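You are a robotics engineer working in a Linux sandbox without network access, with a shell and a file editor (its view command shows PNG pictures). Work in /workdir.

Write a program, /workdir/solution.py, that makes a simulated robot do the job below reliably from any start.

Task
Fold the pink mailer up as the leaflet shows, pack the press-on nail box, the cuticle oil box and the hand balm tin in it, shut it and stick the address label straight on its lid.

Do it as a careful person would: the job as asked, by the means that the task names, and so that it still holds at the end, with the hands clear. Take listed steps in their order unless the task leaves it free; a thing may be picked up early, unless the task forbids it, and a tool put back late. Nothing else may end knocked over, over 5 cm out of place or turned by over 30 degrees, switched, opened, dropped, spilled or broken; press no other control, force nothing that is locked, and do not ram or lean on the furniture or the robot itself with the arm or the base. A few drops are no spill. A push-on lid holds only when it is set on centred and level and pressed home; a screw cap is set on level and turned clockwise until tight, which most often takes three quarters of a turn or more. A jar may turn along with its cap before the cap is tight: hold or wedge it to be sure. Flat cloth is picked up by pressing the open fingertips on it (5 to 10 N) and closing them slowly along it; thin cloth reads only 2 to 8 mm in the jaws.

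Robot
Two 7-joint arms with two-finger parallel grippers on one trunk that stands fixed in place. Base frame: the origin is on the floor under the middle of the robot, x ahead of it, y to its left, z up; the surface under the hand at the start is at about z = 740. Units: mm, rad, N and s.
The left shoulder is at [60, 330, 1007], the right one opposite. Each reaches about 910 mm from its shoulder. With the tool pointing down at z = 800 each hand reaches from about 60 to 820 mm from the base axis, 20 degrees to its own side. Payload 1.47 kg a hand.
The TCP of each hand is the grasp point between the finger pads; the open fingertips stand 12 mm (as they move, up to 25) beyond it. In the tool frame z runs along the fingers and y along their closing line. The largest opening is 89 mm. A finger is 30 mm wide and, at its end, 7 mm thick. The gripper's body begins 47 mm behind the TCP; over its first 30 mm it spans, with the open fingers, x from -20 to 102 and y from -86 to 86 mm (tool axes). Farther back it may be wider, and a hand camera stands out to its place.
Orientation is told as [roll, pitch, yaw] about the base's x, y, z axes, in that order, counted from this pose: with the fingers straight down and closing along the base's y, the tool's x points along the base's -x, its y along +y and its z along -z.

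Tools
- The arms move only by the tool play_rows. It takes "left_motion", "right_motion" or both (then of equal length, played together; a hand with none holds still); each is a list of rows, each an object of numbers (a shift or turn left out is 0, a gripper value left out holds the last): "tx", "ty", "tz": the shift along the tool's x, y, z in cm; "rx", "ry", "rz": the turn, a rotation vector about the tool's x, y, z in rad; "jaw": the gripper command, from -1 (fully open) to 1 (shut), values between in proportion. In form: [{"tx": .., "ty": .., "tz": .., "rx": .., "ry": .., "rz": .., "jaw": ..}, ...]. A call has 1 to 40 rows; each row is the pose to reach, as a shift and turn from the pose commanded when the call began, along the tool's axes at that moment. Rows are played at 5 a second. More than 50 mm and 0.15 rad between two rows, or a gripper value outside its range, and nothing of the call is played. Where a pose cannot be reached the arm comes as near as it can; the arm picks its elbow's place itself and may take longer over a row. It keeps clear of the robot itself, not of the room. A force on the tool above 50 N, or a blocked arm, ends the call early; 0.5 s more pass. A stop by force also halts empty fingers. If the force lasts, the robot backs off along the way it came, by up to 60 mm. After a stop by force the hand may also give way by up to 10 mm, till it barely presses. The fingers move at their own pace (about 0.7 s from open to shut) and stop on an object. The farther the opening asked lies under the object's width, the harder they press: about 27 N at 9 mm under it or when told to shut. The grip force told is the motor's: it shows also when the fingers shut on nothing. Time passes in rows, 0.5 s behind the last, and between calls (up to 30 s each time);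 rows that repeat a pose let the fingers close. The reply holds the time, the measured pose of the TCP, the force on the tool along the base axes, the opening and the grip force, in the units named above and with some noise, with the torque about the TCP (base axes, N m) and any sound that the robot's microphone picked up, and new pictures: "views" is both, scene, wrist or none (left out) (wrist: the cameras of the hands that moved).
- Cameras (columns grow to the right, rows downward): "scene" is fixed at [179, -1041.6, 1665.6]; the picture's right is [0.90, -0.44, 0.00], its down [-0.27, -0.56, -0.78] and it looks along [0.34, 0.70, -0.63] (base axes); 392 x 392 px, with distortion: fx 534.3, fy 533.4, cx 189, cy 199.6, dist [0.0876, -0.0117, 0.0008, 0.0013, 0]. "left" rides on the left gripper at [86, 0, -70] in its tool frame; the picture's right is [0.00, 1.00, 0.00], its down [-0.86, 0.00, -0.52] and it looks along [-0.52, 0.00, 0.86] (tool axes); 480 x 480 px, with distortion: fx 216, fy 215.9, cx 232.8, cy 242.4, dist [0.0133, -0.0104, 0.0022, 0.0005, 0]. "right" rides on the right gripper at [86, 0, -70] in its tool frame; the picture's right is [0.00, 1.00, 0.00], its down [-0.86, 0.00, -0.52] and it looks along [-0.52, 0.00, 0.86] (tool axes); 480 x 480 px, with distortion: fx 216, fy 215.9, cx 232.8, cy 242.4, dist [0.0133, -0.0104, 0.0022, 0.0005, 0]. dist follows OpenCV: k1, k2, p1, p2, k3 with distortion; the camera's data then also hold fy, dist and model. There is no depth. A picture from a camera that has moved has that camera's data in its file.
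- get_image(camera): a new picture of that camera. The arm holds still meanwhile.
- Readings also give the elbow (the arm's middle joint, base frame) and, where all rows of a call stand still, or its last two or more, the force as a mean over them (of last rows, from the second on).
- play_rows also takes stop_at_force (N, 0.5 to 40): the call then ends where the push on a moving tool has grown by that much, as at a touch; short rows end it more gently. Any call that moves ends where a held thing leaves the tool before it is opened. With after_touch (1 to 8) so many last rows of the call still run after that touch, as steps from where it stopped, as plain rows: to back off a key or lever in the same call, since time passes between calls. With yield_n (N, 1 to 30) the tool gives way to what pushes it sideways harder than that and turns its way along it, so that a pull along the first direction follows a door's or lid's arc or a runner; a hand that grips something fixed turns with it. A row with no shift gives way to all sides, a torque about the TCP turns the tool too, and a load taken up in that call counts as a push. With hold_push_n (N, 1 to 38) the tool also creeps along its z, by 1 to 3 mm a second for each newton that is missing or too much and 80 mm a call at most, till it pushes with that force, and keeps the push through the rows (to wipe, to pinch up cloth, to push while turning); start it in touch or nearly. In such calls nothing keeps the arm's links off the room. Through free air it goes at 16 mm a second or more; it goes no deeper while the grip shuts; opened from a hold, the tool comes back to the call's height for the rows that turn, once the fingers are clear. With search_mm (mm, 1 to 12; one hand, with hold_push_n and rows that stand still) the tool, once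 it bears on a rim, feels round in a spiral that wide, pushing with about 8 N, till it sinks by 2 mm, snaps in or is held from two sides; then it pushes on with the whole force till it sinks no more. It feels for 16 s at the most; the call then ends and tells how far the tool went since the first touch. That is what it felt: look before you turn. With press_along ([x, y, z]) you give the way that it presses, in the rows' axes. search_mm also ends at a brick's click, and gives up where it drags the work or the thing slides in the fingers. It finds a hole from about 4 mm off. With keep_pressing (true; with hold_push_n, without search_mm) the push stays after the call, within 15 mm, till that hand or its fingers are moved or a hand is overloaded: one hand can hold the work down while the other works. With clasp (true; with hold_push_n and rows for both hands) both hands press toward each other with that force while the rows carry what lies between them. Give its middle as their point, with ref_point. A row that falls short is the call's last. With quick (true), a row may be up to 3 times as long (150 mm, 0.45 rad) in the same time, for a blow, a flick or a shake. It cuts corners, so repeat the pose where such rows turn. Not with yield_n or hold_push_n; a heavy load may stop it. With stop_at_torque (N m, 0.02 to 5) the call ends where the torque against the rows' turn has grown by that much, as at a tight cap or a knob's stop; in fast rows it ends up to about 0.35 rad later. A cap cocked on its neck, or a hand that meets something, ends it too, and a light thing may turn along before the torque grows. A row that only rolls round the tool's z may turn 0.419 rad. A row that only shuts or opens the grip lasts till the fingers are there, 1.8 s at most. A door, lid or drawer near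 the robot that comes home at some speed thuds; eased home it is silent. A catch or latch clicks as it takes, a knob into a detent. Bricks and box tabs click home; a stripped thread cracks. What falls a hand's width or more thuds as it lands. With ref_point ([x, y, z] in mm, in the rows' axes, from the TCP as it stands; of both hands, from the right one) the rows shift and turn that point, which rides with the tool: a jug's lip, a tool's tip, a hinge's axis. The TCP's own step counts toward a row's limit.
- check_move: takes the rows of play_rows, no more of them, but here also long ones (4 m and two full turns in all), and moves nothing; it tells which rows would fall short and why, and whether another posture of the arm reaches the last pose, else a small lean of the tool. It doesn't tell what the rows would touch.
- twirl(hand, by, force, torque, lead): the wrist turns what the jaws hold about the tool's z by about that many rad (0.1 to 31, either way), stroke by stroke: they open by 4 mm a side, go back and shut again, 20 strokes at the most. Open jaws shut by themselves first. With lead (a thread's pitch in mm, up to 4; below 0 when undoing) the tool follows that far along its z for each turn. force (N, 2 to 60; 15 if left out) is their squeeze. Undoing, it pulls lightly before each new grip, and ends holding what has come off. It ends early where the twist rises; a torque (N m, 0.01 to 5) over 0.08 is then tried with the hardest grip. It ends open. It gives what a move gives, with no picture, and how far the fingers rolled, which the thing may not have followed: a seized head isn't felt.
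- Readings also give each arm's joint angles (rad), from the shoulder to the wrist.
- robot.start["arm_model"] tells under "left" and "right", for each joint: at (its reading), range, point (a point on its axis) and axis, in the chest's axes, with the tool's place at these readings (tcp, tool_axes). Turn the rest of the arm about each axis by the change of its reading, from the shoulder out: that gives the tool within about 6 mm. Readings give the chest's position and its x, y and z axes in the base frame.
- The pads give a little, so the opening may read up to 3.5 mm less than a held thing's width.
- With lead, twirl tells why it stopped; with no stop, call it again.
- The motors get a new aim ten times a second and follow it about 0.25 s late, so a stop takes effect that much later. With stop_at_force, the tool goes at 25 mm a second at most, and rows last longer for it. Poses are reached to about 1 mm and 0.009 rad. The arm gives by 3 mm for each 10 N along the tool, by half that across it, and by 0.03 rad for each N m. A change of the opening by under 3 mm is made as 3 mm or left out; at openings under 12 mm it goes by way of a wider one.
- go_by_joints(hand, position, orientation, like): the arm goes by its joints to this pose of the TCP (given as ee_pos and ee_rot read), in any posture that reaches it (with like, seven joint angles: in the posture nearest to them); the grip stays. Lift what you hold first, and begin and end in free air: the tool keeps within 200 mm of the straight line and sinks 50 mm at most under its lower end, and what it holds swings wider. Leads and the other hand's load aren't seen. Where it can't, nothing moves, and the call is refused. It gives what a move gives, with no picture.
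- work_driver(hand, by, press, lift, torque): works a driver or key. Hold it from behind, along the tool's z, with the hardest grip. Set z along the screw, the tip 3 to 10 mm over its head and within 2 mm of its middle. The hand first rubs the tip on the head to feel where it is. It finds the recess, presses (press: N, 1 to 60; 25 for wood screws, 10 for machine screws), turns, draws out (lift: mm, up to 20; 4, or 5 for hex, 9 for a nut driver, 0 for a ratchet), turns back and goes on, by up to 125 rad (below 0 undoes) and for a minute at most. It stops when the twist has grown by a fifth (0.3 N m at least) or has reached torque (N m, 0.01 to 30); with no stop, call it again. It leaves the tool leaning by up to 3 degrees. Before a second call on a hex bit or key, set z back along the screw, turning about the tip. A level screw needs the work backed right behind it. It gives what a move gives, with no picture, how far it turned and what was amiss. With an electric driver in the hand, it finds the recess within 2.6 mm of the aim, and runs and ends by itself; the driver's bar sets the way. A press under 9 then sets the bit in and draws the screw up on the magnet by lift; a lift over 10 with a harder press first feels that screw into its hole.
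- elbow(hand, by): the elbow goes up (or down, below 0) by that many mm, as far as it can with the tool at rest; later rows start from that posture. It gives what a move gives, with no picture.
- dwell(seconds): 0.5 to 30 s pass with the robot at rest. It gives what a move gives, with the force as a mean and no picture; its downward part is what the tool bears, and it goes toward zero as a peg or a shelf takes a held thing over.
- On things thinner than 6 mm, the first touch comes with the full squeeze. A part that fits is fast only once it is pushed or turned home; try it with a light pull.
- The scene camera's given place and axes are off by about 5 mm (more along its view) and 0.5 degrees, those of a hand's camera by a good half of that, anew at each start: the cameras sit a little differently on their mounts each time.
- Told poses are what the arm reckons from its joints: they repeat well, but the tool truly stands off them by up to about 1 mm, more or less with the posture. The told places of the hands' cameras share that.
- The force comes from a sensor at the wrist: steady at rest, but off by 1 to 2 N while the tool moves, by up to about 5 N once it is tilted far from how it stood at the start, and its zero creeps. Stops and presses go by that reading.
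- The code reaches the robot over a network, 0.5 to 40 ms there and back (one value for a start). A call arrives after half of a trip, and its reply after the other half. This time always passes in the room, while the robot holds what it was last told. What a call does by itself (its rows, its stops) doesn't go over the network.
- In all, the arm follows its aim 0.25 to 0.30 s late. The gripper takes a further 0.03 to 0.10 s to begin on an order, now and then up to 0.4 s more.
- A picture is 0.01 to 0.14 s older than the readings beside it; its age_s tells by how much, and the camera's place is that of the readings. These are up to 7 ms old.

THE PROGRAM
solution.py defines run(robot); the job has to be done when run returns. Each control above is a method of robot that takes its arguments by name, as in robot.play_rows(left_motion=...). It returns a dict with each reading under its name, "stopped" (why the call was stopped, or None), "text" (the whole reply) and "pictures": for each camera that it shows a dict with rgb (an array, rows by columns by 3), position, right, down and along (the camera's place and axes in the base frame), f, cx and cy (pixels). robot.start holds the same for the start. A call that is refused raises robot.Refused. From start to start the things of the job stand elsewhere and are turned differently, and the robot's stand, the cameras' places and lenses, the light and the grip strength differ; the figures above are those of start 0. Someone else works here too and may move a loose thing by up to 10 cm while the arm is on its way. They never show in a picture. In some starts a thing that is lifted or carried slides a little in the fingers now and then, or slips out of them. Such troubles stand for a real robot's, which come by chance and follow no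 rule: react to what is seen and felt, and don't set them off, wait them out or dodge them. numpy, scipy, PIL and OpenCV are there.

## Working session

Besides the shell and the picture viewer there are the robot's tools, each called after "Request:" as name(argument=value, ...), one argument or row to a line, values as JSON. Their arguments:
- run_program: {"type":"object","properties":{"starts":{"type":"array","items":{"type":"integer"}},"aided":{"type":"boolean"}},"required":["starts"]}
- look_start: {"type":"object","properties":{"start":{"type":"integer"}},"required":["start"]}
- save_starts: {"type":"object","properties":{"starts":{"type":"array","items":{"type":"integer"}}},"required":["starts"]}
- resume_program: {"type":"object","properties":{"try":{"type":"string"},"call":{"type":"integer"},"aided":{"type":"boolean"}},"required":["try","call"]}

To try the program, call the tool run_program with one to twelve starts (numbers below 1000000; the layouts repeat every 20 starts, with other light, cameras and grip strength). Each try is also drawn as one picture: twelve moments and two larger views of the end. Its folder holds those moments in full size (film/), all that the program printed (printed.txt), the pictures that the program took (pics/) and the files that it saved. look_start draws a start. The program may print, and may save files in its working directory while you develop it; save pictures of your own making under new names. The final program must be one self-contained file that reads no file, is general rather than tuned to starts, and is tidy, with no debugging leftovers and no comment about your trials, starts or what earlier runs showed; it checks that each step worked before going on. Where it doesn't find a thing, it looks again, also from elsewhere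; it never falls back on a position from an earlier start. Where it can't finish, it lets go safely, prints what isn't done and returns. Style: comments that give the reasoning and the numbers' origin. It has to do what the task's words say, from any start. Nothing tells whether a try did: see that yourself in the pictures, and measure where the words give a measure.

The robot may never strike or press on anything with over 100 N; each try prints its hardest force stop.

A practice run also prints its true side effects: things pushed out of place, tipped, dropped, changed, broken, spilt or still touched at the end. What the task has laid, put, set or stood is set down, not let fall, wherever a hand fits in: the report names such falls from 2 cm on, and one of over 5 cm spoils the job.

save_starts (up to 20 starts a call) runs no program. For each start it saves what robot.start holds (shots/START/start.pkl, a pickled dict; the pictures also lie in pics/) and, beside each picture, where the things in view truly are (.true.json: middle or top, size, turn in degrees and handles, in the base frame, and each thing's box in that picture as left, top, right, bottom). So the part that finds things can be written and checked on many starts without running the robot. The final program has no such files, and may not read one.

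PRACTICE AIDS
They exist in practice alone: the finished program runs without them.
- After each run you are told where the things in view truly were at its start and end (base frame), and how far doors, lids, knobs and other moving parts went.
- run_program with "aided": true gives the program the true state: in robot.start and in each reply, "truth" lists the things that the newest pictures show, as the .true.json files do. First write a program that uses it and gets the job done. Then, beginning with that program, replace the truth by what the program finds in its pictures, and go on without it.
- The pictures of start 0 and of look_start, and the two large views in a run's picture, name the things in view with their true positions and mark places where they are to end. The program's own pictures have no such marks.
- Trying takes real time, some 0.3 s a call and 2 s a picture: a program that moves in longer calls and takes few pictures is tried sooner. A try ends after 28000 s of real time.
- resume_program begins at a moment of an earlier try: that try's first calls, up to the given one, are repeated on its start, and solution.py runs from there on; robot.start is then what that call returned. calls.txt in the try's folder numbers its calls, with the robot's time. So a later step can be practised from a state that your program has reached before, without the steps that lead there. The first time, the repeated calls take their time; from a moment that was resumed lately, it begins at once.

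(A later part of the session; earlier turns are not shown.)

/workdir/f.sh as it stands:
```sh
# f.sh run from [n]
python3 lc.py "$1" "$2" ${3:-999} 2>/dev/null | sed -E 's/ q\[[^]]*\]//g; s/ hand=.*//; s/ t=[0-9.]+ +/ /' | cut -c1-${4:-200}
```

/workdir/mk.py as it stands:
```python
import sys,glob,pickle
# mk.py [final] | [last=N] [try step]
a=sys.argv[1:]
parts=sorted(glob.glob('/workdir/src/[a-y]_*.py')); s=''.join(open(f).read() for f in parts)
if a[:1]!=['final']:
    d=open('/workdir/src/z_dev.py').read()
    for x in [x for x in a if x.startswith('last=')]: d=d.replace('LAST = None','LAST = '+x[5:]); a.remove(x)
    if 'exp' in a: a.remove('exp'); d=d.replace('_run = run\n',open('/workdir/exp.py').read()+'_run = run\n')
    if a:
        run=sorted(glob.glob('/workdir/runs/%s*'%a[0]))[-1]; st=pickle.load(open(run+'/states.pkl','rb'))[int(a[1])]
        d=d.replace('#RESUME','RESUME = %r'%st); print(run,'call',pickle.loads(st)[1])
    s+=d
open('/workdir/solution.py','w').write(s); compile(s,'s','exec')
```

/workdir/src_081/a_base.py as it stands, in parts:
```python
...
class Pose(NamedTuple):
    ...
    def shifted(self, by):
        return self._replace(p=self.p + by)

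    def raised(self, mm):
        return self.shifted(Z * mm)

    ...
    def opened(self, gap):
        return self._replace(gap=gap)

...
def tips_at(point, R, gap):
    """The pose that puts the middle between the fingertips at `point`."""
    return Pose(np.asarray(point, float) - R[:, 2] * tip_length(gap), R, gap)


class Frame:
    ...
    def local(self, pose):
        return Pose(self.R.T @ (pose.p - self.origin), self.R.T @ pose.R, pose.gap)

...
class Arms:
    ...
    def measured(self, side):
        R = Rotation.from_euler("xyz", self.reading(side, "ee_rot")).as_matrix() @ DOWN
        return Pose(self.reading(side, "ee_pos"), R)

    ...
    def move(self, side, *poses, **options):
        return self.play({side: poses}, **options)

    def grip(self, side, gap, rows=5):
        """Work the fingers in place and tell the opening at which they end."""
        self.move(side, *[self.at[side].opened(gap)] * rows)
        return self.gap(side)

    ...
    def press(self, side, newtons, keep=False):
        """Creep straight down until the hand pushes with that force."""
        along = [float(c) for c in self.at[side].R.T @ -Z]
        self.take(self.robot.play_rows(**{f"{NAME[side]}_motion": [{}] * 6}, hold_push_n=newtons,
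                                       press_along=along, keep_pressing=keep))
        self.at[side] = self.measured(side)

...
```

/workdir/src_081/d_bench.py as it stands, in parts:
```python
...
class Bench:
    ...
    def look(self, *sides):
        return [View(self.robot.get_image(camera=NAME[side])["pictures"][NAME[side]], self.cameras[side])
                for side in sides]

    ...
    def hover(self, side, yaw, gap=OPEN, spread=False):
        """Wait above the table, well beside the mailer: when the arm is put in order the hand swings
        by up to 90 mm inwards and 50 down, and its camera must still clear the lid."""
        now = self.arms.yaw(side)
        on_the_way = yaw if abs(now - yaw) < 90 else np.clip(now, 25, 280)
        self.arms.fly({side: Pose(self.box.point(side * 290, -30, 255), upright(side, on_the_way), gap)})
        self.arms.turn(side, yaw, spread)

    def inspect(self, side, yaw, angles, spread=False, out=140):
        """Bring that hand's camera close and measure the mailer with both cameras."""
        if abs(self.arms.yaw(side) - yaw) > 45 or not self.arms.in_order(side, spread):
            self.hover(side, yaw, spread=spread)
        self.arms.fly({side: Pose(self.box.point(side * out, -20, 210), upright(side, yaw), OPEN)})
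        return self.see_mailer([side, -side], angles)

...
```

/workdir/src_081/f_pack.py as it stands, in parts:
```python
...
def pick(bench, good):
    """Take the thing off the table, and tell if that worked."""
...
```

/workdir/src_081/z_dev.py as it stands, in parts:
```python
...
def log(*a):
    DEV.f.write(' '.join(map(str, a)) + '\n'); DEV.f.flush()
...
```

Request:
resume_program(
  try="081_start142",
  call=32,
  aided=true,
)

```text
start 142: the program ran to its end; ended at 48 s after 3 calls; force stops 1, the hardest at 50 N; side effects: nail mailer is still touched; nail mailer front is still touched; picture: runs/083_start142/film.png
truly, at the start (base frame, mm): pink mailer middle [489.0, -63.0, 741.0], turned -96.0 degrees; press-on nail box middle [468.0, 258.0, 748.0], turned -52.0 degrees; pink mailer inside top [493.0, -63.0, 743.0], turned -96.0 degrees; cuticle oil box middle [557.0, 268.0, 750.0], turned -105.0 degrees; hand balm tin middle [640.0, 169.0, 749.0], turned -104.0 degrees; address label middle [481.0, -393.0, 815.0], turned -83.0 degrees; label feeder middle [531.0, -387.0, 777.0], turned -83.0 degrees; pink mailer right back ear middle [564.0, -192.0, 741.0], turned to 0.0 degrees (shut 90.0, open 0.0); pink mailer right lid wing middle [654.0, -189.0, 741.0], turned to 0.0 degrees (shut 90.0, open 0.0); pink mailer right inner wall middle [470.0, -255.0, 741.0], turned to 0.0 degrees (shut 90.0, open 0.0); pink mailer right wall top middle [473.0, -223.0, 741.0], turned to 0.0 degrees (shut 90.0, open 0.0); pink mailer right outer wall middle [477.0, -190.0, 741.0], turned to -0.0 degrees (shut 90.0, open 0.0); pink mailer left inner wall middle [509.0, 130.0, 741.0], turned to 0.0 degrees (shut 90.0, open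 0.0); pink mailer left wall top middle [506.0, 97.0, 741.0], turned to 0.0 degrees (shut 90.0, open 0.0); pink mailer left front ear middle [415.0, 67.0, 741.0], turned to -0.0 degrees (shut 90.0, open 0.0); pink mailer left outer wall middle [502.0, 65.0, 741.0], turned to -0.0 degrees (shut 90.0, open 0.0)
truly, at the end (base frame, mm): pink mailer middle [431.0, -63.0, 743.0], turned -90.0 degrees; press-on nail box middle [468.0, 258.0, 748.0], turned -52.0 degrees; pink mailer inside top [435.0, -63.0, 744.0], turned -90.0 degrees; cuticle oil box middle [557.0, 268.0, 750.0], turned -105.0 degrees; hand balm tin middle [640.0, 169.0, 749.0], turned -104.0 degrees; address label middle [481.0, -393.0, 815.0], turned -83.0 degrees; pink mailer front wall middle [362.0, -63.0, 771.0], turned to 68.7 degrees (shut 90.0, open 0.0); pink mailer back wall middle [520.0, -63.0, 741.0], turned to 1.0 degrees (shut 90.0, open 0.0); pink mailer left front ear middle [363.0, 58.0, 770.0], turned to 0.0 degrees (shut 90.0, open 0.0); pink mailer right outer wall middle [431.0, -191.0, 743.0], turned to 0.4 degrees (shut 90.0, open 0.0); pink mailer right front ear middle [362.0, -184.0, 770.0], turned to 0.0 degrees (shut 90.0, open 0.0); pink mailer right back ear middle [518.0, -184.0, 742.0], turned to 0.2 degrees (shut 90.0, open 0.0); pink mailer left outer wall middle [431.0, 65.0, 743.0], turned to 0.4 degrees (shut 90.0, open 0.0); pink mailer left back ear middle [519.0, 58.0, 742.0], turned to 0.0 degrees (shut 90.0, open 0.0); pink mailer lid middle [606.0, -64.0, 742.0], turned to 0.1 degrees (shut 90.0, open 0.0); pink mailer right wall top middle [430.0, -224.0, 743.0], turned to 0.0 degrees (shut 90.0, open 0.0)
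truly, parts that move: pink mailer right back ear turns from 90 (shut) to 0 (open) degrees: 0 at the start, 0 to 0.2 on the way, 0.2 at the end; pink mailer right lid wing turns from 90 (shut) to 0 (open) degrees: 0 at the start, 0 to 0 on the way, 0 at the end; pink mailer right inner wall turns from 90 (shut) to 0 (open) degrees: 0 at the start, 0 to 0 on the way, 0 at the end; pink mailer right wall top turns from 90 (shut) to 0 (open) degrees: 0 at the start, 0 to 0 on the way, 0 at the end; pink mailer right outer wall turns from 90 (shut) to 0 (open) degrees: -0 at the start, -0 to 0.4 on the way, 0.4 at the end; pink mailer left inner wall turns from 90 (shut) to 0 (open) degrees: 0 at the start, 0 to 0 on the way, 0 at the end; pink mailer left wall top turns from 90 (shut) to 0 (open) degrees: 0 at the start, 0 to 0 on the way, 0 at the end; pink mailer left front ear turns from 90 (shut) to 0 (open) degrees: -0 at the start, -0 to -0 on the way, 0 at the end
time: 47.7
left_ee_pos: [337.3, -60.4, 801.3]
left_ee_rot: [-0.553, -0.002, 1.567]
left_force: [-1.1, -0.4, -1.0]
left_ft_torque: [0.01, 0.09, -0.01]
left_grip_width: 0.0
left_finger_force: 20.5
right_ee_pos: [462.2, -68.2, 771.2]
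right_ee_rot: [0.298, -0.351, 1.463]
right_force: [0.8, -0.2, 2.9]
right_ft_torque: [-0.03, -0.02, -0.02]
right_grip_width: 0.0
right_finger_force: 20.6
stops so far: 1, the hardest at 50 N
stopped in row 27 (right hand): the force on the tool passed its limit at 50 N (the readings are from after the stop); the commanded pose is now the measured one
{'name': 'pink mailer', 'centre': [431.0, -63.0, 743.0], 'yaw': -90.0, 'tilt': 1}
{'name': 'cuticle oil box', 'centre': [557.0, 268.0, 750.0], 'yaw': -105.0, 'tilt': 0}
{'name': 'pink mailer front wall', 'centre': [362.0, -63.0, 771.0], 'now': 68.7}
```

Request:
resume_program(
  try="081_start144",
  call=200,
  aided=true,
)

```text
start 144: the program ran to its end; ended at 365 s after 3 calls; force stops 0; side effects: none; picture: runs/084_start144/film.png
truly, at the start (base frame, mm): pink mailer middle [552.0, -115.0, 741.0], turned -78.0 degrees; press-on nail box middle [544.0, 143.0, 748.0], turned 173.0 degrees; pink mailer inside top [555.0, -114.0, 743.0], turned -78.0 degrees; cuticle oil box middle [630.0, 234.0, 750.0], turned -120.0 degrees; hand balm tin middle [706.0, 119.0, 749.0], turned -99.0 degrees; address label middle [558.0, -429.0, 815.0], turned -95.0 degrees; pink mailer front wall middle [465.0, -133.0, 741.0], turned to 0.0 degrees (shut 90.0, open 0.0); pink mailer right front ear middle [491.0, -251.0, 741.0], turned to -0.0 degrees (shut 90.0, open 0.0); pink mailer right outer wall middle [578.0, -240.0, 741.0], turned to -0.0 degrees (shut 90.0, open 0.0); pink mailer left inner wall middle [512.0, 74.0, 741.0], turned to 0.0 degrees (shut 90.0, open 0.0); pink mailer left wall top middle [518.0, 43.0, 741.0], turned to 0.0 degrees (shut 90.0, open 0.0); pink mailer right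 wall top middle [585.0, -272.0, 741.0], turned to 0.0 degrees (shut 90.0, open 0.0); pink mailer left front ear middle [441.0, -14.0, 741.0], turned to -0.0 degrees (shut 90.0, open 0.0); pink mailer left outer wall middle [525.0, 11.0, 741.0], turned to -0.0 degrees (shut 90.0, open 0.0); pink mailer right inner wall middle [591.0, -304.0, 741.0], turned to 0.0 degrees (shut 90.0, open 0.0); pink mailer left back ear middle [612.0, 22.0, 741.0], turned to 0.0 degrees (shut 90.0, open 0.0)
truly, at the end (base frame, mm): pink mailer middle [448.0, -170.0, 741.0], turned -90.0 degrees; press-on nail box middle [453.0, -136.0, 751.0], turned 0.0 degrees; pink mailer inside top [452.0, -170.0, 743.0], turned -90.0 degrees; cuticle oil box middle [445.0, -53.0, 750.0], turned 180.0 degrees; hand balm tin middle [706.0, 119.0, 749.0], turned -99.0 degrees; address label middle [558.0, -429.0, 815.0], turned -95.0 degrees; pink mailer lid middle [514.0, -170.0, 858.0], turned to -4.8 degrees (shut 90.0, open 0.0); pink mailer left wall top middle [448.0, -75.0, 801.0], turned to 84.8 degrees (shut 90.0, open 0.0); pink mailer left inner wall middle [448.0, -79.0, 772.0], turned to 94.4 degrees (shut 90.0, open 0.0); pink mailer left lid wing middle [514.0, -62.0, 859.0], turned to 0.1 degrees (shut 90.0, open 0.0); pink mailer front wall middle [389.0, -170.0, 771.0], turned to 89.3 degrees (shut 90.0, open 0.0); pink mailer left outer wall middle [448.0, -72.0, 771.0], turned to 89.5 degrees (shut 90.0, open 0.0); pink mailer back wall middle [508.0, -170.0, 771.0], turned to 89.1 degrees (shut 90.0, open 0.0); pink mailer left front ear middle [415.0, -75.0, 770.0], turned to 89.5 degrees (shut 90.0, open 0.0); pink mailer left back ear middle [481.0, -75.0, 770.0], turned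 to 89.5 degrees (shut 90.0, open 0.0); pink mailer tuck flap middle [521.0, -170.0, 941.0], turned to 1.3 degrees (shut 90.0, open 0.0)
truly, parts that move: pink mailer front wall turns from 90 (shut) to 0 (open) degrees: 0 at the start, -23.2 to 92.3 on the way, 89.3 at the end; pink mailer right front ear turns from 90 (shut) to 0 (open) degrees: -0 at the start, -0 to 91.4 on the way, 89.5 at the end; pink mailer right outer wall turns from 90 (shut) to 0 (open) degrees: -0 at the start, -0 to 90.4 on the way, 89.5 at the end; pink mailer left inner wall turns from 90 (shut) to 0 (open) degrees: 0 at the start, 0 to 99.9 on the way, 94.4 at the end; pink mailer left wall top turns from 90 (shut) to 0 (open) degrees: 0 at the start, 0 to 98.2 on the way, 84.8 at the end; pink mailer right wall top turns from 90 (shut) to 0 (open) degrees: 0 at the start, 0 to 99.3 on the way, 87.5 at the end; pink mailer left front ear turns from 90 (shut) to 0 (open) degrees: -0 at the start, -0 to 90.1 on the way, 89.5 at the end; pink mailer left outer wall turns from 90 (shut) to 0 (open) degrees: -0 at the start, -2 to 90.5 on the way, 89.5 at the end
time: 364.5
left_ee_pos: [446.2, -138.0, 851.4]
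left_ee_rot: [0.009, -0.136, -0.002]
left_force: [1.0, 0.2, 0.1]
left_ft_torque: [-0.02, 0.13, 0.0]
left_grip_width: 22.4
left_finger_force: 0.1
right_ee_pos: [426.8, -405.5, 950.6]
right_ee_rot: [0.0, 0.004, 1.573]
right_force: [0.2, 0.1, 0.5]
right_ft_torque: [0.0, 0.02, 0.0]
right_grip_width: 88.8
right_finger_force: 0.0
heard: thud
stopped in row 8 (left hand): the held thing left the tool; the commanded pose is now the measured one
{'name': 'pink mailer', 'centre': [448.0, -170.0, 741.0], 'yaw': -90.0, 'tilt': 0}
{'name': 'cuticle oil box', 'centre': [445.0, -53.0, 750.0], 'yaw': 180.0, 'tilt': 0}
{'name': 'pink mailer front wall', 'centre': [389.0, -170.0, 771.0], 'now': 89.3}
```

```bash
cd /workdir && cat exp.py | head -30; cat > exp.py <<'E'
def experiment(bench):
    arms = bench.arms
    arms.at = {s: arms.measured(s) for s in NAME}
    arms.move(LEFT, arms.at[LEFT].raised(90))
    bench.inspect(LEFT, 25, {"back": 2, "lid": 4})
    u, v = -117, -3
    def at(u, w):
        return bench.box(tips_at((u, v, w), aim((0.3, 0.14, -1), -Y), 0))
    arms.move(LEFT, *[at(u-20, 95)] * 3, at(u, 40))
    arms.move(LEFT, at(u, 5), stop_at_force=2)
    for n in (2, 5):
        arms.press(LEFT, n)
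        arms.move(LEFT, arms.at[LEFT].shifted(bench.box.way(-8, 0, 0)), step=2, hold_push_n=n)
        bench.look(LEFT); log('OIL', DEV.truth['cuticle oil box'])
    arms.move(LEFT, arms.at[LEFT].shifted(bench.box.way(-60, 0, 0)), step=5, hold_push_n=3)
    arms.move(LEFT, arms.at[LEFT].raised(90))
    bench.look(LEFT); log('OIL', DEV.truth['cuticle oil box'])
STEPS[8] = ('x', experiment)
E
python3 mk.py exp last=9 082_start144 8
```

```text
_turned = Pose.turned; PASS = [0]
def turned(self, axis, point, deg):
    if deg < 0 and axis is not X and 'square_walls' in [f.name for f in traceback.extract_stack()[-3:-1]] and PASS[0] < 4:
        PASS[0] += 1; deg = 0.0001
    return _turned(self, axis, point, deg)
Pose.turned = turned
/workdir/runs/082_start144 call 165
```

Request:
resume_program(
  try="081_start144",
  call=200,
  aided=true,
)

```text
start 144: the program ran to its end; ended at 385 s after 15 calls; force stops 0; side effects: no oil was dropped, not set down; cuticle oil box was let fall 12 cm into its place; picture: runs/085_start144/film.png
truly, at the start (base frame, mm): pink mailer middle [552.0, -115.0, 741.0], turned -78.0 degrees; press-on nail box middle [544.0, 143.0, 748.0], turned 173.0 degrees; pink mailer inside top [555.0, -114.0, 743.0], turned -78.0 degrees; cuticle oil box middle [630.0, 234.0, 750.0], turned -120.0 degrees; hand balm tin middle [706.0, 119.0, 749.0], turned -99.0 degrees; address label middle [558.0, -429.0, 815.0], turned -95.0 degrees; pink mailer front wall middle [465.0, -133.0, 741.0], turned to 0.0 degrees (shut 90.0, open 0.0); pink mailer right front ear middle [491.0, -251.0, 741.0], turned to -0.0 degrees (shut 90.0, open 0.0); pink mailer right outer wall middle [578.0, -240.0, 741.0], turned to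 -0.0 degrees (shut 90.0, open 0.0); pink mailer left inner wall middle [512.0, 74.0, 741.0], turned to 0.0 degrees (shut 90.0, open 0.0); pink mailer left wall top middle [518.0, 43.0, 741.0], turned to 0.0 degrees (shut 90.0, open 0.0); pink mailer right wall top middle [585.0, -272.0, 741.0], turned to 0.0 degrees (shut 90.0, open 0.0); pink mailer left front ear middle [441.0, -14.0, 741.0], turned to -0.0 degrees (shut 90.0, open 0.0); pink mailer left outer wall middle [525.0, 11.0, 741.0], turned to -0.0 degrees (shut 90.0, open 0.0); pink mailer right inner wall middle [591.0, -304.0, 741.0], turned to 0.0 degrees (shut 90.0, open 0.0); pink mailer left back ear middle [612.0, 22.0, 741.0], turned to 0.0 degrees (shut 90.0, open 0.0)
truly, at the end (base frame, mm): pink mailer middle [448.0, -170.0, 741.0], turned -90.0 degrees; press-on nail box middle [453.0, -136.0, 751.0], turned 0.0 degrees; pink mailer inside top [452.0, -170.0, 743.0], turned -90.0 degrees; cuticle oil box middle [453.0, -196.0, 753.0], turned -176.0 degrees; hand balm tin middle [706.0, 119.0, 749.0], turned -99.0 degrees; address label middle [558.0, -429.0, 815.0], turned -95.0 degrees; pink mailer left lid wing middle [514.0, -61.0, 859.0], turned to 0.1 degrees (shut 90.0, open 0.0); pink mailer left wall top middle [448.0, -75.0, 801.0], turned to 84.8 degrees (shut 90.0, open 0.0); pink mailer left outer wall middle [448.0, -72.0, 771.0], turned to 89.5 degrees (shut 90.0, open 0.0); pink mailer left inner wall middle [448.0, -79.0, 772.0], turned to 94.4 degrees (shut 90.0, open 0.0); pink mailer left front ear middle [415.0, -75.0, 770.0], turned to 89.5 degrees (shut 90.0, open 0.0); pink mailer left back ear middle [481.0, -75.0, 770.0], turned to 89.5 degrees (shut 90.0, open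 0.0); pink mailer right lid wing middle [515.0, -279.0, 859.0], turned to -1.3 degrees (shut 90.0, open 0.0); pink mailer right wall top middle [448.0, -265.0, 801.0], turned to 87.5 degrees (shut 90.0, open 0.0); pink mailer lid middle [514.0, -170.0, 858.0], turned to -4.8 degrees (shut 90.0, open 0.0); pink mailer front wall middle [389.0, -170.0, 771.0], turned to 89.3 degrees (shut 90.0, open 0.0)
truly, parts that move: pink mailer front wall turns from 90 (shut) to 0 (open) degrees: 0 at the start, 0 to 89.3 on the way, 89.3 at the end; pink mailer right front ear turns from 90 (shut) to 0 (open) degrees: -0 at the start, -0 to -0 on the way, -0 at the end; pink mailer right outer wall turns from 90 (shut) to 0 (open) degrees: -0 at the start, -0 to 89.5 on the way, 89.5 at the end; pink mailer left inner wall turns from 90 (shut) to 0 (open) degrees: 0 at the start, 0 to 94.4 on the way, 94.4 at the end; pink mailer left wall top turns from 90 (shut) to 0 (open) degrees: 0 at the start, 0 to 84.8 on the way, 84.8 at the end; pink mailer right wall top turns from 90 (shut) to 0 (open) degrees: 0 at the start, 0 to 87.5 on the way, 87.5 at the end; pink mailer left front ear turns from 90 (shut) to 0 (open) degrees: -0 at the start, -0 to 89.5 on the way, 89.5 at the end; pink mailer left outer wall turns from 90 (shut) to 0 (open) degrees: -0 at the start, -0 to 89.5 on the way, 89.5 at the end
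ENOUGH
```

```bash
cd /workdir && sh f.sh 085_144 "==== STEP 8" 40 230
```

```text
==== STEP 8 x call 165
#166 experiment:1739 l2   |l[450 -196 894] F[1 0 0] w25.5/13 |r[427 -405 951] F[0 0 0] w88.8/0 T BW=89.1 FW=89.3 LIW=94.4 LWT=84.8 L=-4.8 ROW=89.5 RWT=87.5 (448 -170 741 -90 0)
#167 experiment:1740/inspect/fly l4  !! heard: thud |l[428 -30 950] F[1 0 0] w88.8/0 T LBE=89.5 LFE=89.5
FIT pink mailer agree 549 like 0.98 [0.98, 0.97] x=448.6 y=-169.8 yaw=-89.9 back=89.1 lid=-5.8 ERR [0.6 0.2 0.1]
#170 experiment:1744 l8   |l[442 -46 803] F[1 0 0] w0.0/22 T BW=89.2 LOW=89.5
#171 experiment:1745 l1 stop_at_force=2  |l[442 -46 768] F[1 0 0] w0.0/23
#172 experiment:1747/press l6 push=2 keepFalse  |l[442 -46 766] F[0 0 3] w0.0/22
#173 experiment:1748 l4 push=2  |l[442 -39 766] F[0 -2 3] w0.0/23
OIL {'name': 'cuticle oil box', 'centre': [453.0, -196.0, 753.0], 'size': [80.0, 26.0, 20.0], 'yaw': -176.0, 'tilt': 0, 'foot_top_z': [743.0, 763.0]}
#175 experiment:1747/press l6 push=5 keepFalse 
#176 experiment:1748 l4 push=5  |l[442 -33 766] F[-1 -3 7] w0.0/22
OIL {'name': 'cuticle oil box', 'centre': [453.0, -196.0, 753.0], 'size': [80.0, 26.0, 20.0], 'yaw': -176.0, 'tilt': 0, 'foot_top_z': [743.0, 763.0]}
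#178 experiment:1750 l13 push=3  |l[442 26 766] F[-1 -5 8] w0.0/22
#179 experiment:1751 l2   |l[442 28 852] F[0 0 0] w0.0/23
OIL {'name': 'cuticle oil box', 'centre': [453.0, -196.0, 753.0], 'size': [80.0, 26.0, 20.0], 'yaw': -176.0, 'tilt': 0, 'foot_top_z': [743.0, 763.0]}
==== STEP 9 fold the lid's flaps call 180
```

```bash
cd /workdir && cat > exp.py <<'E'
def drop(bench, good, u, v, w, turn=0):
    arms = bench.arms
    def at(u, v, w, turn=turn):
        return bench.box(tips_at((u, v, w + TIP_HEIGHT), rot(Z, 90 + turn) @ LEANING, good.width)).opened(None)
    bench.hover(LEFT, 25)
    while not pick(bench, good): pass
    lifted = arms.at[LEFT].raised(30)
    arms.move(LEFT, lifted, lifted.shifted(bench.box.way(min(-260 - bench.box.local(lifted).p[0], 0), 0, 0)))
    arms.fly({LEFT: at(-260, -10, 30, 30)})
    arms.move(LEFT, at(-175, -5, 82), at(u, v, 82), at(u, v, w))
    arms.grip(LEFT, good.width + 14)
    arms.move(LEFT, arms.at[LEFT].raised(90))
    bench.inspect(LEFT, 25, {"back": 2, "lid": 4})
    log('GOOD', DEV.truth[good.name])
def experiment(bench):
    arms = bench.arms
    bench.inspect(LEFT, 25, {"back": 2, "lid": 4})
    for good, u in ((OIL, -122), (TIN, -135), (NAILS, -135)):
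        drop(bench, good, u, -5, 60)
        u, v, _ = bench.box.R.T @ (vec(*DEV.truth[good.name]['centre']) - bench.box.origin)
        def at(u, w):
            return bench.box(tips_at((u, v, w), aim((0.3, 0.14, -1), -Y), 0))
        arms.move(LEFT, *[at(u-20, 95)] * 3, at(u, 40))
        arms.move(LEFT, at(u, 5), stop_at_force=2)
        arms.move(LEFT, arms.at[LEFT].shifted(bench.box.way(-130 + 40 * GOODS.index(good), 0, 0)), step=8, hold_push_n=3)
        arms.move(LEFT, arms.at[LEFT].raised(90))
        bench.look(LEFT); log('GOOD', DEV.truth[good.name])
STEPS[8] = ('x', experiment)
E
python3 mk.py exp last=9 082_start144 8
```

```text
/workdir/runs/082_start144 call 165
```

Request:
resume_program(
  try="082_start144",
  call=165,
  aided=true,
)

```text
start 144: the program ran to its end; ended at 410 s after 66 calls; force stops 0; side effects: press-on nail box was let fall 4 cm into its place; picture: runs/086_start144/film.png
truly, at the start (base frame, mm): pink mailer middle [552.0, -115.0, 741.0], turned -78.0 degrees; press-on nail box middle [544.0, 143.0, 748.0], turned 173.0 degrees; pink mailer inside top [555.0, -114.0, 743.0], turned -78.0 degrees; cuticle oil box middle [630.0, 234.0, 750.0], turned -120.0 degrees; hand balm tin middle [706.0, 119.0, 749.0], turned -99.0 degrees; address label middle [558.0, -429.0, 815.0], turned -95.0 degrees; pink mailer front wall middle [465.0, -133.0, 741.0], turned to 0.0 degrees (shut 90.0, open 0.0); pink mailer right front ear middle [491.0, -251.0, 741.0], turned to -0.0 degrees (shut 90.0, open 0.0); pink mailer right outer wall middle [578.0, -240.0, 741.0], turned to -0.0 degrees (shut 90.0, open 0.0); pink mailer left inner wall middle [512.0, 74.0, 741.0], turned to 0.0 degrees (shut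 90.0, open 0.0); pink mailer left wall top middle [518.0, 43.0, 741.0], turned to 0.0 degrees (shut 90.0, open 0.0); pink mailer right wall top middle [585.0, -272.0, 741.0], turned to 0.0 degrees (shut 90.0, open 0.0); pink mailer left front ear middle [441.0, -14.0, 741.0], turned to -0.0 degrees (shut 90.0, open 0.0); pink mailer left outer wall middle [525.0, 11.0, 741.0], turned to -0.0 degrees (shut 90.0, open 0.0); pink mailer right inner wall middle [591.0, -304.0, 741.0], turned to 0.0 degrees (shut 90.0, open 0.0); pink mailer left back ear middle [612.0, 22.0, 741.0], turned to 0.0 degrees (shut 90.0, open 0.0)
truly, at the end (base frame, mm): pink mailer middle [447.0, -169.0, 741.0], turned -90.0 degrees; press-on nail box middle [442.0, -36.0, 748.0], turned 0.0 degrees; pink mailer inside top [451.0, -169.0, 743.0], turned -90.0 degrees; cuticle oil box middle [525.0, -39.0, 750.0], turned -179.0 degrees; hand balm tin middle [443.0, 86.0, 749.0], turned -121.0 degrees; address label middle [558.0, -429.0, 815.0], turned -95.0 degrees; pink mailer left lid wing middle [512.0, -61.0, 859.0], turned to 0.1 degrees (shut 90.0, open 0.0); pink mailer right lid wing middle [512.0, -278.0, 859.0], turned to -1.1 degrees (shut 90.0, open 0.0); pink mailer left wall top middle [447.0, -74.0, 801.0], turned to 85.8 degrees (shut 90.0, open 0.0); pink mailer left outer wall middle [447.0, -71.0, 771.0], turned to 89.5 degrees (shut 90.0, open 0.0); pink mailer left front ear middle [414.0, -74.0, 770.0], turned to 89.5 degrees (shut 90.0, open 0.0); pink mailer left inner wall middle [447.0, -78.0, 772.0], turned to 93.5 degrees (shut 90.0, open 0.0); pink mailer left back ear middle [480.0, -74.0, 770.0], turned to 89.5 degrees (shut 90.0, open 0.0); pink mailer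 right wall top middle [446.0, -264.0, 801.0], turned to 88.2 degrees (shut 90.0, open 0.0); pink mailer right outer wall middle [446.0, -268.0, 771.0], turned to 89.5 degrees (shut 90.0, open 0.0); pink mailer right inner wall middle [446.0, -261.0, 772.0], turned to 91.1 degrees (shut 90.0, open 0.0)
truly, parts that move: pink mailer front wall turns from 90 (shut) to 0 (open) degrees: 0 at the start, -22.3 to 92.3 on the way, 89.2 at the end; pink mailer right front ear turns from 90 (shut) to 0 (open) degrees: -0 at the start, -0 to 91 on the way, 89.5 at the end; pink mailer right outer wall turns from 90 (shut) to 0 (open) degrees: -0 at the start, -0 to 90.4 on the way, 89.5 at the end; pink mailer left inner wall turns from 90 (shut) to 0 (open) degrees: 0 at the start, 0 to 99.8 on the way, 93.5 at the end; pink mailer left wall top turns from 90 (shut) to 0 (open) degrees: 0 at the start, 0 to 98.3 on the way, 85.8 at the end; pink mailer right wall top turns from 90 (shut) to 0 (open) degrees: 0 at the start, 0 to 99.2 on the way, 88.2 at the end; pink mailer left front ear turns from 90 (shut) to 0 (open) degrees: -0 at the start, -0 to 90.1 on the way, 89.5 at the end; pink mailer left outer wall turns from 90 (shut) to 0 (open) degrees: -0 at the start, -1.6 to 90.5 on the way, 89.5 at the end
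ENOUGH
```

```bash
cd /workdir && sh f.sh 086_144 "==== STEP 8" 140 200 | grep "GOOD\|experiment:17[5-9].*\(push\|stop\)\|TROUB"
```

```text
GOOD {'name': 'cuticle oil box', 'centre': [443.0, -47.0, 750.0], 'size': [80.0, 26.0, 20.0], 'yaw': -178.0, 'tilt': 0, 'foot_top_z': [740.0, 760.0]}
#186 experiment:1759 l1 stop_at_force=2  |l[440 -40 769] F[0 0 0] w0.0/22
#187 experiment:1760 l12 push=3  |l[443 43 766] F[0 -5 10] w0.0/23
GOOD {'name': 'cuticle oil box', 'centre': [523.0, -39.0, 750.0], 'size': [80.0, 26.0, 20.0], 'yaw': -179.0, 'tilt': 0, 'foot_top_z': [740.0, 760.0]}
GOOD {'name': 'hand balm tin', 'centre': [440.0, -29.0, 749.0], 'size': [50.0, 50.0, 18.0], 'yaw': -121.0, 'tilt': 0, 'foot_top_z': [740.0, 758.0]}
#206 experiment:1759 l1 stop_at_force=2 !! stopped in row 1 (left hand): touch |l[436 -23 784] F[0 0 1] w0.0/22
#207 experiment:1760 l7 push=3  |l[439 24 784] F[1 -2 7] w0.0/22
GOOD {'name': 'hand balm tin', 'centre': [442.0, 18.0, 749.0], 'size': [50.0, 50.0, 18.0], 'yaw': -121.0, 'tilt': 0, 'foot_top_z': [740.0, 758.0]}
GOOD {'name': 'press-on nail box', 'centre': [441.0, -37.0, 758.0], 'size': [85.0, 52.0, 17.0], 'yaw': 1.0, 'tilt': 14, 'foot_top_z': [740.0, 777.0]}
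#228 experiment:1759 l1 stop_at_force=2 !! stopped in row 1 (left hand): touch |l[437 -30 793] F[0 0 0] w0.0/20
#229 experiment:1760 l17 push=3  |l[442 95 784] F[1 0 10] w0.0/20
GOOD {'name': 'press-on nail box', 'centre': [442.0, -36.0, 748.0], 'size': [85.0, 52.0, 17.0], 'yaw': 0.0, 'tilt': 0, 'foot_top_z': [740.0, 757.0]}
```

```bash
cd /workdir && cat src/g_shut.py; sed -n 1,70p src/c_models.py
```

```text
# ---------------------------------------------------------------- shutting

LID_LENGTH = LID_V - BACK_V


def slanted(side):
    """Fingers pointing in and down from that side, closing across the standing lid."""
    return aim((-side, 0, -1), side * X)


def wing_sweep(side, wing):
    """Shut fingers behind a wing of the standing lid, 32 mm from its crease."""
    c, s = cos_sin(wing)
    return against(vec(side * (WING_U + 32 * c), LID_AT[1] - 32 * s, 128), vec(side * s, c, 0), slanted(side))


def wing_pinch(side, wing):
    """Open jaws with one finger on the wing and the other behind the lid, ready to squeeze."""
    c, s = cos_sin(wing)
    turn = rot(Z, side * np.interp(wing, (100, 150), (25, 0)))
    R, across, normal = turn @ slanted(side), turn @ Y, vec(side * s, c, 0)
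    front = vec(side * (WING_U + 26 * c), LID_AT[1] - 26 * s, 122) + normal * (MID + 15 * abs(R[:, 0] @ normal))
    gap = (LID_AT[1] + np.interp(wing, (100, 150), (18, 4)) - front[1]) / across[1]
    return tips_at(front + across * gap / 2, R, gap)


def flap_sweep(side, flap):
    """Shut fingers behind the tuck flap of the standing lid, 34 mm from its crease."""
    c, s = cos_sin(flap)
    point = LID_AT + vec(side * 10, 0.5 - 34 * s, LID_LENGTH + 34 * c)
    return against(point, vec(0, c, s), aim(-Z, side * X))


def closing_side(bench):
    """The hand on whose side the mailer stands has the reach to work over its middle."""
    return LEFT if bench.mailer["y"] > 0 else RIGHT


def hold_lid(bench, side, u, w):
    arms, hold = bench.arms, bench.box(tips_at((side * u, LID_AT[1], w), slanted(side), 0))
    arms.fly({side: hold.backed(90).opened(40)})
    arms.move(side, hold.opened(40))
    arms.grip(side, 0)
    if not holds(arms, side):
        raise Trouble("the lid could not be gripped")


def release_lid(bench, side):
    bench.arms.grip(side, 30, rows=4)
    bench.arms.move(side, bench.arms.at[side].backed(90))


def fold_flap(bench):
    """Sweep the tuck flap round to 160 degrees, which leaves it at 78: still springy enough to hold
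    the lid shut against the front wall. The other hand holds the lid under the flap's way."""
    arms, box, side = bench.arms, bench.box, closing_side(bench)
    hold_lid(bench, -side, 74, 112)
    path = [box(flap_sweep(side, a)) for a in (-20, *range(-10, 161, 10), 160, *range(140, 39, -20))]
    arms.move(side, arms.at[side].raised(90))
    arms.fly({side: path[0].raised(50)})
    arms.move(side, *path, path[-1].raised(30), path[-1].shifted(box.way(side * 150, 30, 60)))
    bench.mailer["flap"] = 78.0
    release_lid(bench, -side)


def fold_wing(bench, side):
    """Sweep a wing round, and then squeeze it flat on the lid and keep it so."""
    arms, box = bench.arms, bench.box
    sweep = [box(wing_sweep(side, a)) for a in (-25, *range(-10, 150, 12), 150, 150, *range(130, 59, -20))]
    for attempt in range(3):
        if not bench.mailer["wing", side]:
            arms.fly({side: sweep[0].shifted(box.way(side * 60, 0, 60))})
            arms.move(side, *sweep, sweep[-1].shifted(box.way(side * 50, 0, 50)))
        arms.fly({side: box(wing_pinch(side, 65)).backed(70)})
        arms.move(side, *[box(wing_pinch(side, a)) for a in (65, *range(72, 161, 8))],
                  *[box(tips_at((side * (WING_U - 24), LID_AT[1] - 2, 122), slanted(side), 0))] * 5)
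        bench.mailer["wing", side] = 100.0 * holds(arms, side, (5, 12))
        if bench.mailer["wing", side]:
            return
        release_lid(bench, side)
    raise Trouble("the lid's wing could not be squeezed flat")


def crease_lid(bench):
    """Fold the tuck flap and both wings far enough to stay inside the walls. The mailer is light, so
    one hand always holds the lid; for a wing as far in as the fingers go, or the twist would pry them
    open. The right wing, squeezed for longer because it is the second hold, stays at 103 degrees and
    the left one at 92."""
    arms, side = bench.arms, closing_side(bench)
    bench.hover(-side, 270)
    bench.inspect(side, 270, {"back": 2, "lid": 4})
    if not bench.mailer["flap"]:
        fold_flap(bench)
    if not bench.mailer["wing", RIGHT]:
        hold_lid(bench, LEFT, 62, 126)
    fold_wing(bench, RIGHT)
    release_lid(bench, LEFT)
    fold_wing(bench, LEFT)
    release = {s: [bench.box(wing_pinch(s, a)) for a in range(160, 79, -20)] for s in NAME}
    arms.play({s: path + [path[-1].backed(70)] for s, path in release.items()})


def cage(side, lid, flap, out):
    """Jaws over the crease between lid and tuck flap, with the lid `lid` degrees short of shut: the
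    rear fingertip is on the lid, the front one on the flap, `out` from the crease."""
    c, s = cos_sin(lid)
    crease, normal = vec(side * 10, 59.5 - LID_LENGTH * c, LID_AT[2] + LID_LENGTH * s), vec(0, s, c)
    tilt = rot(X, -0.7 * max(0, lid - flap / 2))
    c, s = cos_sin(lid - flap)
    front = crease + vec(0, -c, s) * out + vec(0, s, c) * MID
    gap = (MID - (front - crease) @ normal) / (tilt @ Y @ normal)
    return tips_at(front + tilt @ Y * gap / 2, aim(tilt @ -Z, side * X), gap)


def lid_push(side, lid):
    """The rear fingertip on the lid near its front edge, the front one clear of the front wall."""
    c, s = cos_sin(lid)
    front = 59.5 - LID_LENGTH * c - 14
    rear = 59.5 - (LID_LENGTH - 50) * c + MID * s
    w = LID_AT[2] + (LID_LENGTH - 50) * s + MID * c
    return tips_at((side * 10, (front + rear) / 2, w), aim(-Z, side * X), rear - front)


# How far the lid is short of shut, the flap's fold, and the front finger's place on the flap. The
# flap is bent in past square just while its end passes the front wall.
CLOSING = np.array([(86, 72, 30), (70, 80, 32), (50, 90, 30), (35, 102, 28), (24, 106, 24), (17, 102, 19)])


def closing_keys(short):
    """The way down for a lid that starts `short` of shut; once lowered, it springs back only half way."""
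    first = [np.interp(short, CLOSING[::-1, 0], column) for column in CLOSING[::-1].T]
    return [(short, 72, 30), first, *between([first, *CLOSING[CLOSING[:, 0] < short]], 4)]


def lid_is_home(bench, side):
    """Press the lid down near its front edge and let it up slowly: let go at once, it would spring
    out. Pictures from above can't tell its last few degrees, but the height of a light touch does."""
    arms, box = bench.arms, bench.box
    over = box(tips_at((side * 10, -35, TRAY_HEIGHT + 12), aim(-Z, side * X), 0))
    arms.move(side, arms.at[side].raised(50), *[over.raised(50)] * 4, over.raised(15), over)
    for newtons in (8, 18):
        arms.press(side, newtons)
        arms.move(side, arms.at[side].raised(12), step=1.5)
        arms.move(side, over.raised(-15), stop_at_force=1.5)
        ajar = arms.measured(side).p[2] - over.raised(-12).p[2]
        if ajar < 5:
            break
    arms.move(side, arms.at[side].raised(6), step=1.5)
    arms.move(side, arms.at[side].raised(60))
    return ajar < 5


def shut_lid(bench):
    arms, side = bench.arms, closing_side(bench)
    bench.hover(-side, 270)
    bench.inspect(side, 270, {"back": 2, "lid": 6, "flap": 8, ("wing", LEFT): 8, ("wing", RIGHT): 8})
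    if bench.mailer["lid"] < 60:
        box, short = bench.box, min(90 - bench.mailer["lid"], CLOSING[0, 0])
        # The jaws come down wide enough for a lid that leans back, and draw it forward as they close.
        leaning = max(94 - bench.mailer["back"] - bench.mailer["lid"], 0)
        over = arms.eased(side, box(cage(side, short, 66, 30)))
        over = over.opened(min(over.gap + 16 + 2 * LID_LENGTH * np.radians(leaning), OPEN))
        arms.move(side, arms.at[side].raised(50))
        arms.fly({side: arms.eased(side, over.raised(45))})
        path = [arms.eased(side, box(cage(side, *key))) for key in closing_keys(short)]
        arms.move(side, over, over.opened(over.gap / 2 + path[0].gap / 2), *path)
        arms.move(side, *[box(lid_push(side, a)) for a in (14, 11, 8, 6, 4, 2, 1, 0, -1, -2, -3)], stop_at_force=15)
        if arms.measured(side).p[2] > box(lid_push(side, 5)).p[2]:
            # Lifted straight, the jaws would take the mailer with them.
            arms.move(side, *[pose.opened(OPEN) for pose in path[::-2]], over.raised(30).opened(OPEN))
            raise Trouble("the lid stood on a wall")
        arms.move(side, arms.at[side].raised(15), step=5)
        bench.mailer.update({"lid": 90.0, "flap": 90.0, ("wing", LEFT): 90.0, ("wing", RIGHT): 90.0})
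    if not lid_is_home(bench, side):
        raise Trouble("the lid did not stay shut")


# ---------------------------------------------------------------- the things
# The mailer's frame: origin on the table under the middle of its floor, u to the right, v towards
# the lid, w up. Sizes are those of the flat blank; creases turn about the middle of the card.

CARD = 2.6                                       # thickness
MID = CARD / 2
WALL_V, BACK_V, LID_V = 59.0, 118.0, 232.0       # creases: front and back wall, lid, tuck flap
EAR_U, WING_U = 94.8, 87.5                       # creases of the ears and of the lid's wings
OUTER_U, TOP_U, INNER_U = 98.2, 157.4, 164.0     # the three creases of a double side wall
FRONT, BACK = -1, 1                              # the sign of v at that end

# Outlines (u, v) of the shaped panels on the right half of the blank; INNER has the locking tab.
EAR = [(EAR_U, 61.2), (147, 61.2), (150, 64), (150, 100.3), (124.5, 113.9), (EAR_U, 116.3)]
WING = [(WING_U, 120), (100, 124), (114, 134), (126.3, 149), (137, 168), (137, 208.7), (WING_U, 226)]
FLAP = [(82.6, LID_V), (82.6, 268), (77, 278.5), (66, 285.5)]
INNER = [(INNER_U, 56.2), (221.3, 53.7), (221.3, 41), (224, 39), (224, 21), (221.3, 19)]
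FLAT = {"front": 0.0, "back": 0.0, "lid": 0.0, "flap": 0.0,
        **{(part, side): 0.0 for part in ("front ear", "back ear", "outer", "top", "inner", "wing")
           for side in NAME}}
# The three creases of a rolled side wall that holds, and of one that has let go.
LOCKED, SPRUNG = (90.0, 87.0, 93.0), (48.0, 45.0, 58.0)


def side_wall(side, angles):
    return {(part, side): deg for part, deg in zip(("outer", "top", "inner"), angles)}


def ears(side, deg):
    return {("front ear", side): deg, ("back ear", side): deg}


def frame_of(model):
    return Frame((model["x"], model["y"], model["z"]), model["yaw"])


def mailer_shape(model):
    """Both faces of every panel, for a model with the mailer's place and its creases' angles. The
    cut edges are left out: they show the brown flutes and pass for the table."""
    faces = []

    def panel(parent, axis, through, deg, outline):
        R, point = rot(axis, deg), vec(*through, MID)
        placed = parent[0] @ R, parent[0] @ (point - R @ point) + parent[1]
        turn = int(np.sign(cv2.contourArea(np.float32(outline), oriented=True)))
        for w, corners in ((0, outline[::-turn]), (CARD, outline[::turn])):
            faces.append(np.c_[corners, np.full(len(corners), w)] @ placed[0].T + placed[1])
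        return placed

    def strip(u0, u1, v0, v1):
        return np.array([(u0, v0), (u1, v0), (u1, v1), (u0, v1)], float)

    frame = frame_of(model)
    floor = panel((frame.R, frame.origin), Z, (0, 0), 0, strip(-OUTER_U, OUTER_U, -WALL_V, WALL_V))
    front = panel(floor, -X, (0, -WALL_V), model["front"], strip(-EAR_U, EAR_U, -BACK_V, -WALL_V))
    back = panel(floor, X, (0, WALL_V), model["back"], strip(-EAR_U, EAR_U, WALL_V, BACK_V))
    lid = panel(back, X, (0, BACK_V), model["lid"], strip(-WING_U, WING_U, BACK_V, LID_V))
    panel(lid, X, (0, LID_V), model["flap"], np.r_[FLAP, FLAP[::-1] * vec(-1, 1)])
    for s in NAME:
        up, mirror = -s * Y, vec(s, 1)
        outer = panel(floor, up, (s * OUTER_U, 0), model["outer", s], strip(OUTER_U, TOP_U, -60.3, 60.3) * mirror)
        top = panel(outer, up, (s * TOP_U, 0), model["top", s], strip(TOP_U, INNER_U, -56.2, 56.2) * mirror)
        panel(top, up, (s * INNER_U, 0), model["inner", s], np.r_[INNER, INNER[::-1] * vec(1, -1)] * mirror)
        panel(front, up, (s * EAR_U, 0), model["front ear", s], EAR * vec(s, -1))
        panel(back, up, (s * EAR_U, 0), model["back ear", s], EAR * mirror)
        panel(lid, up, (s * WING_U, 0), model["wing", s], WING * mirror)
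    return faces
```

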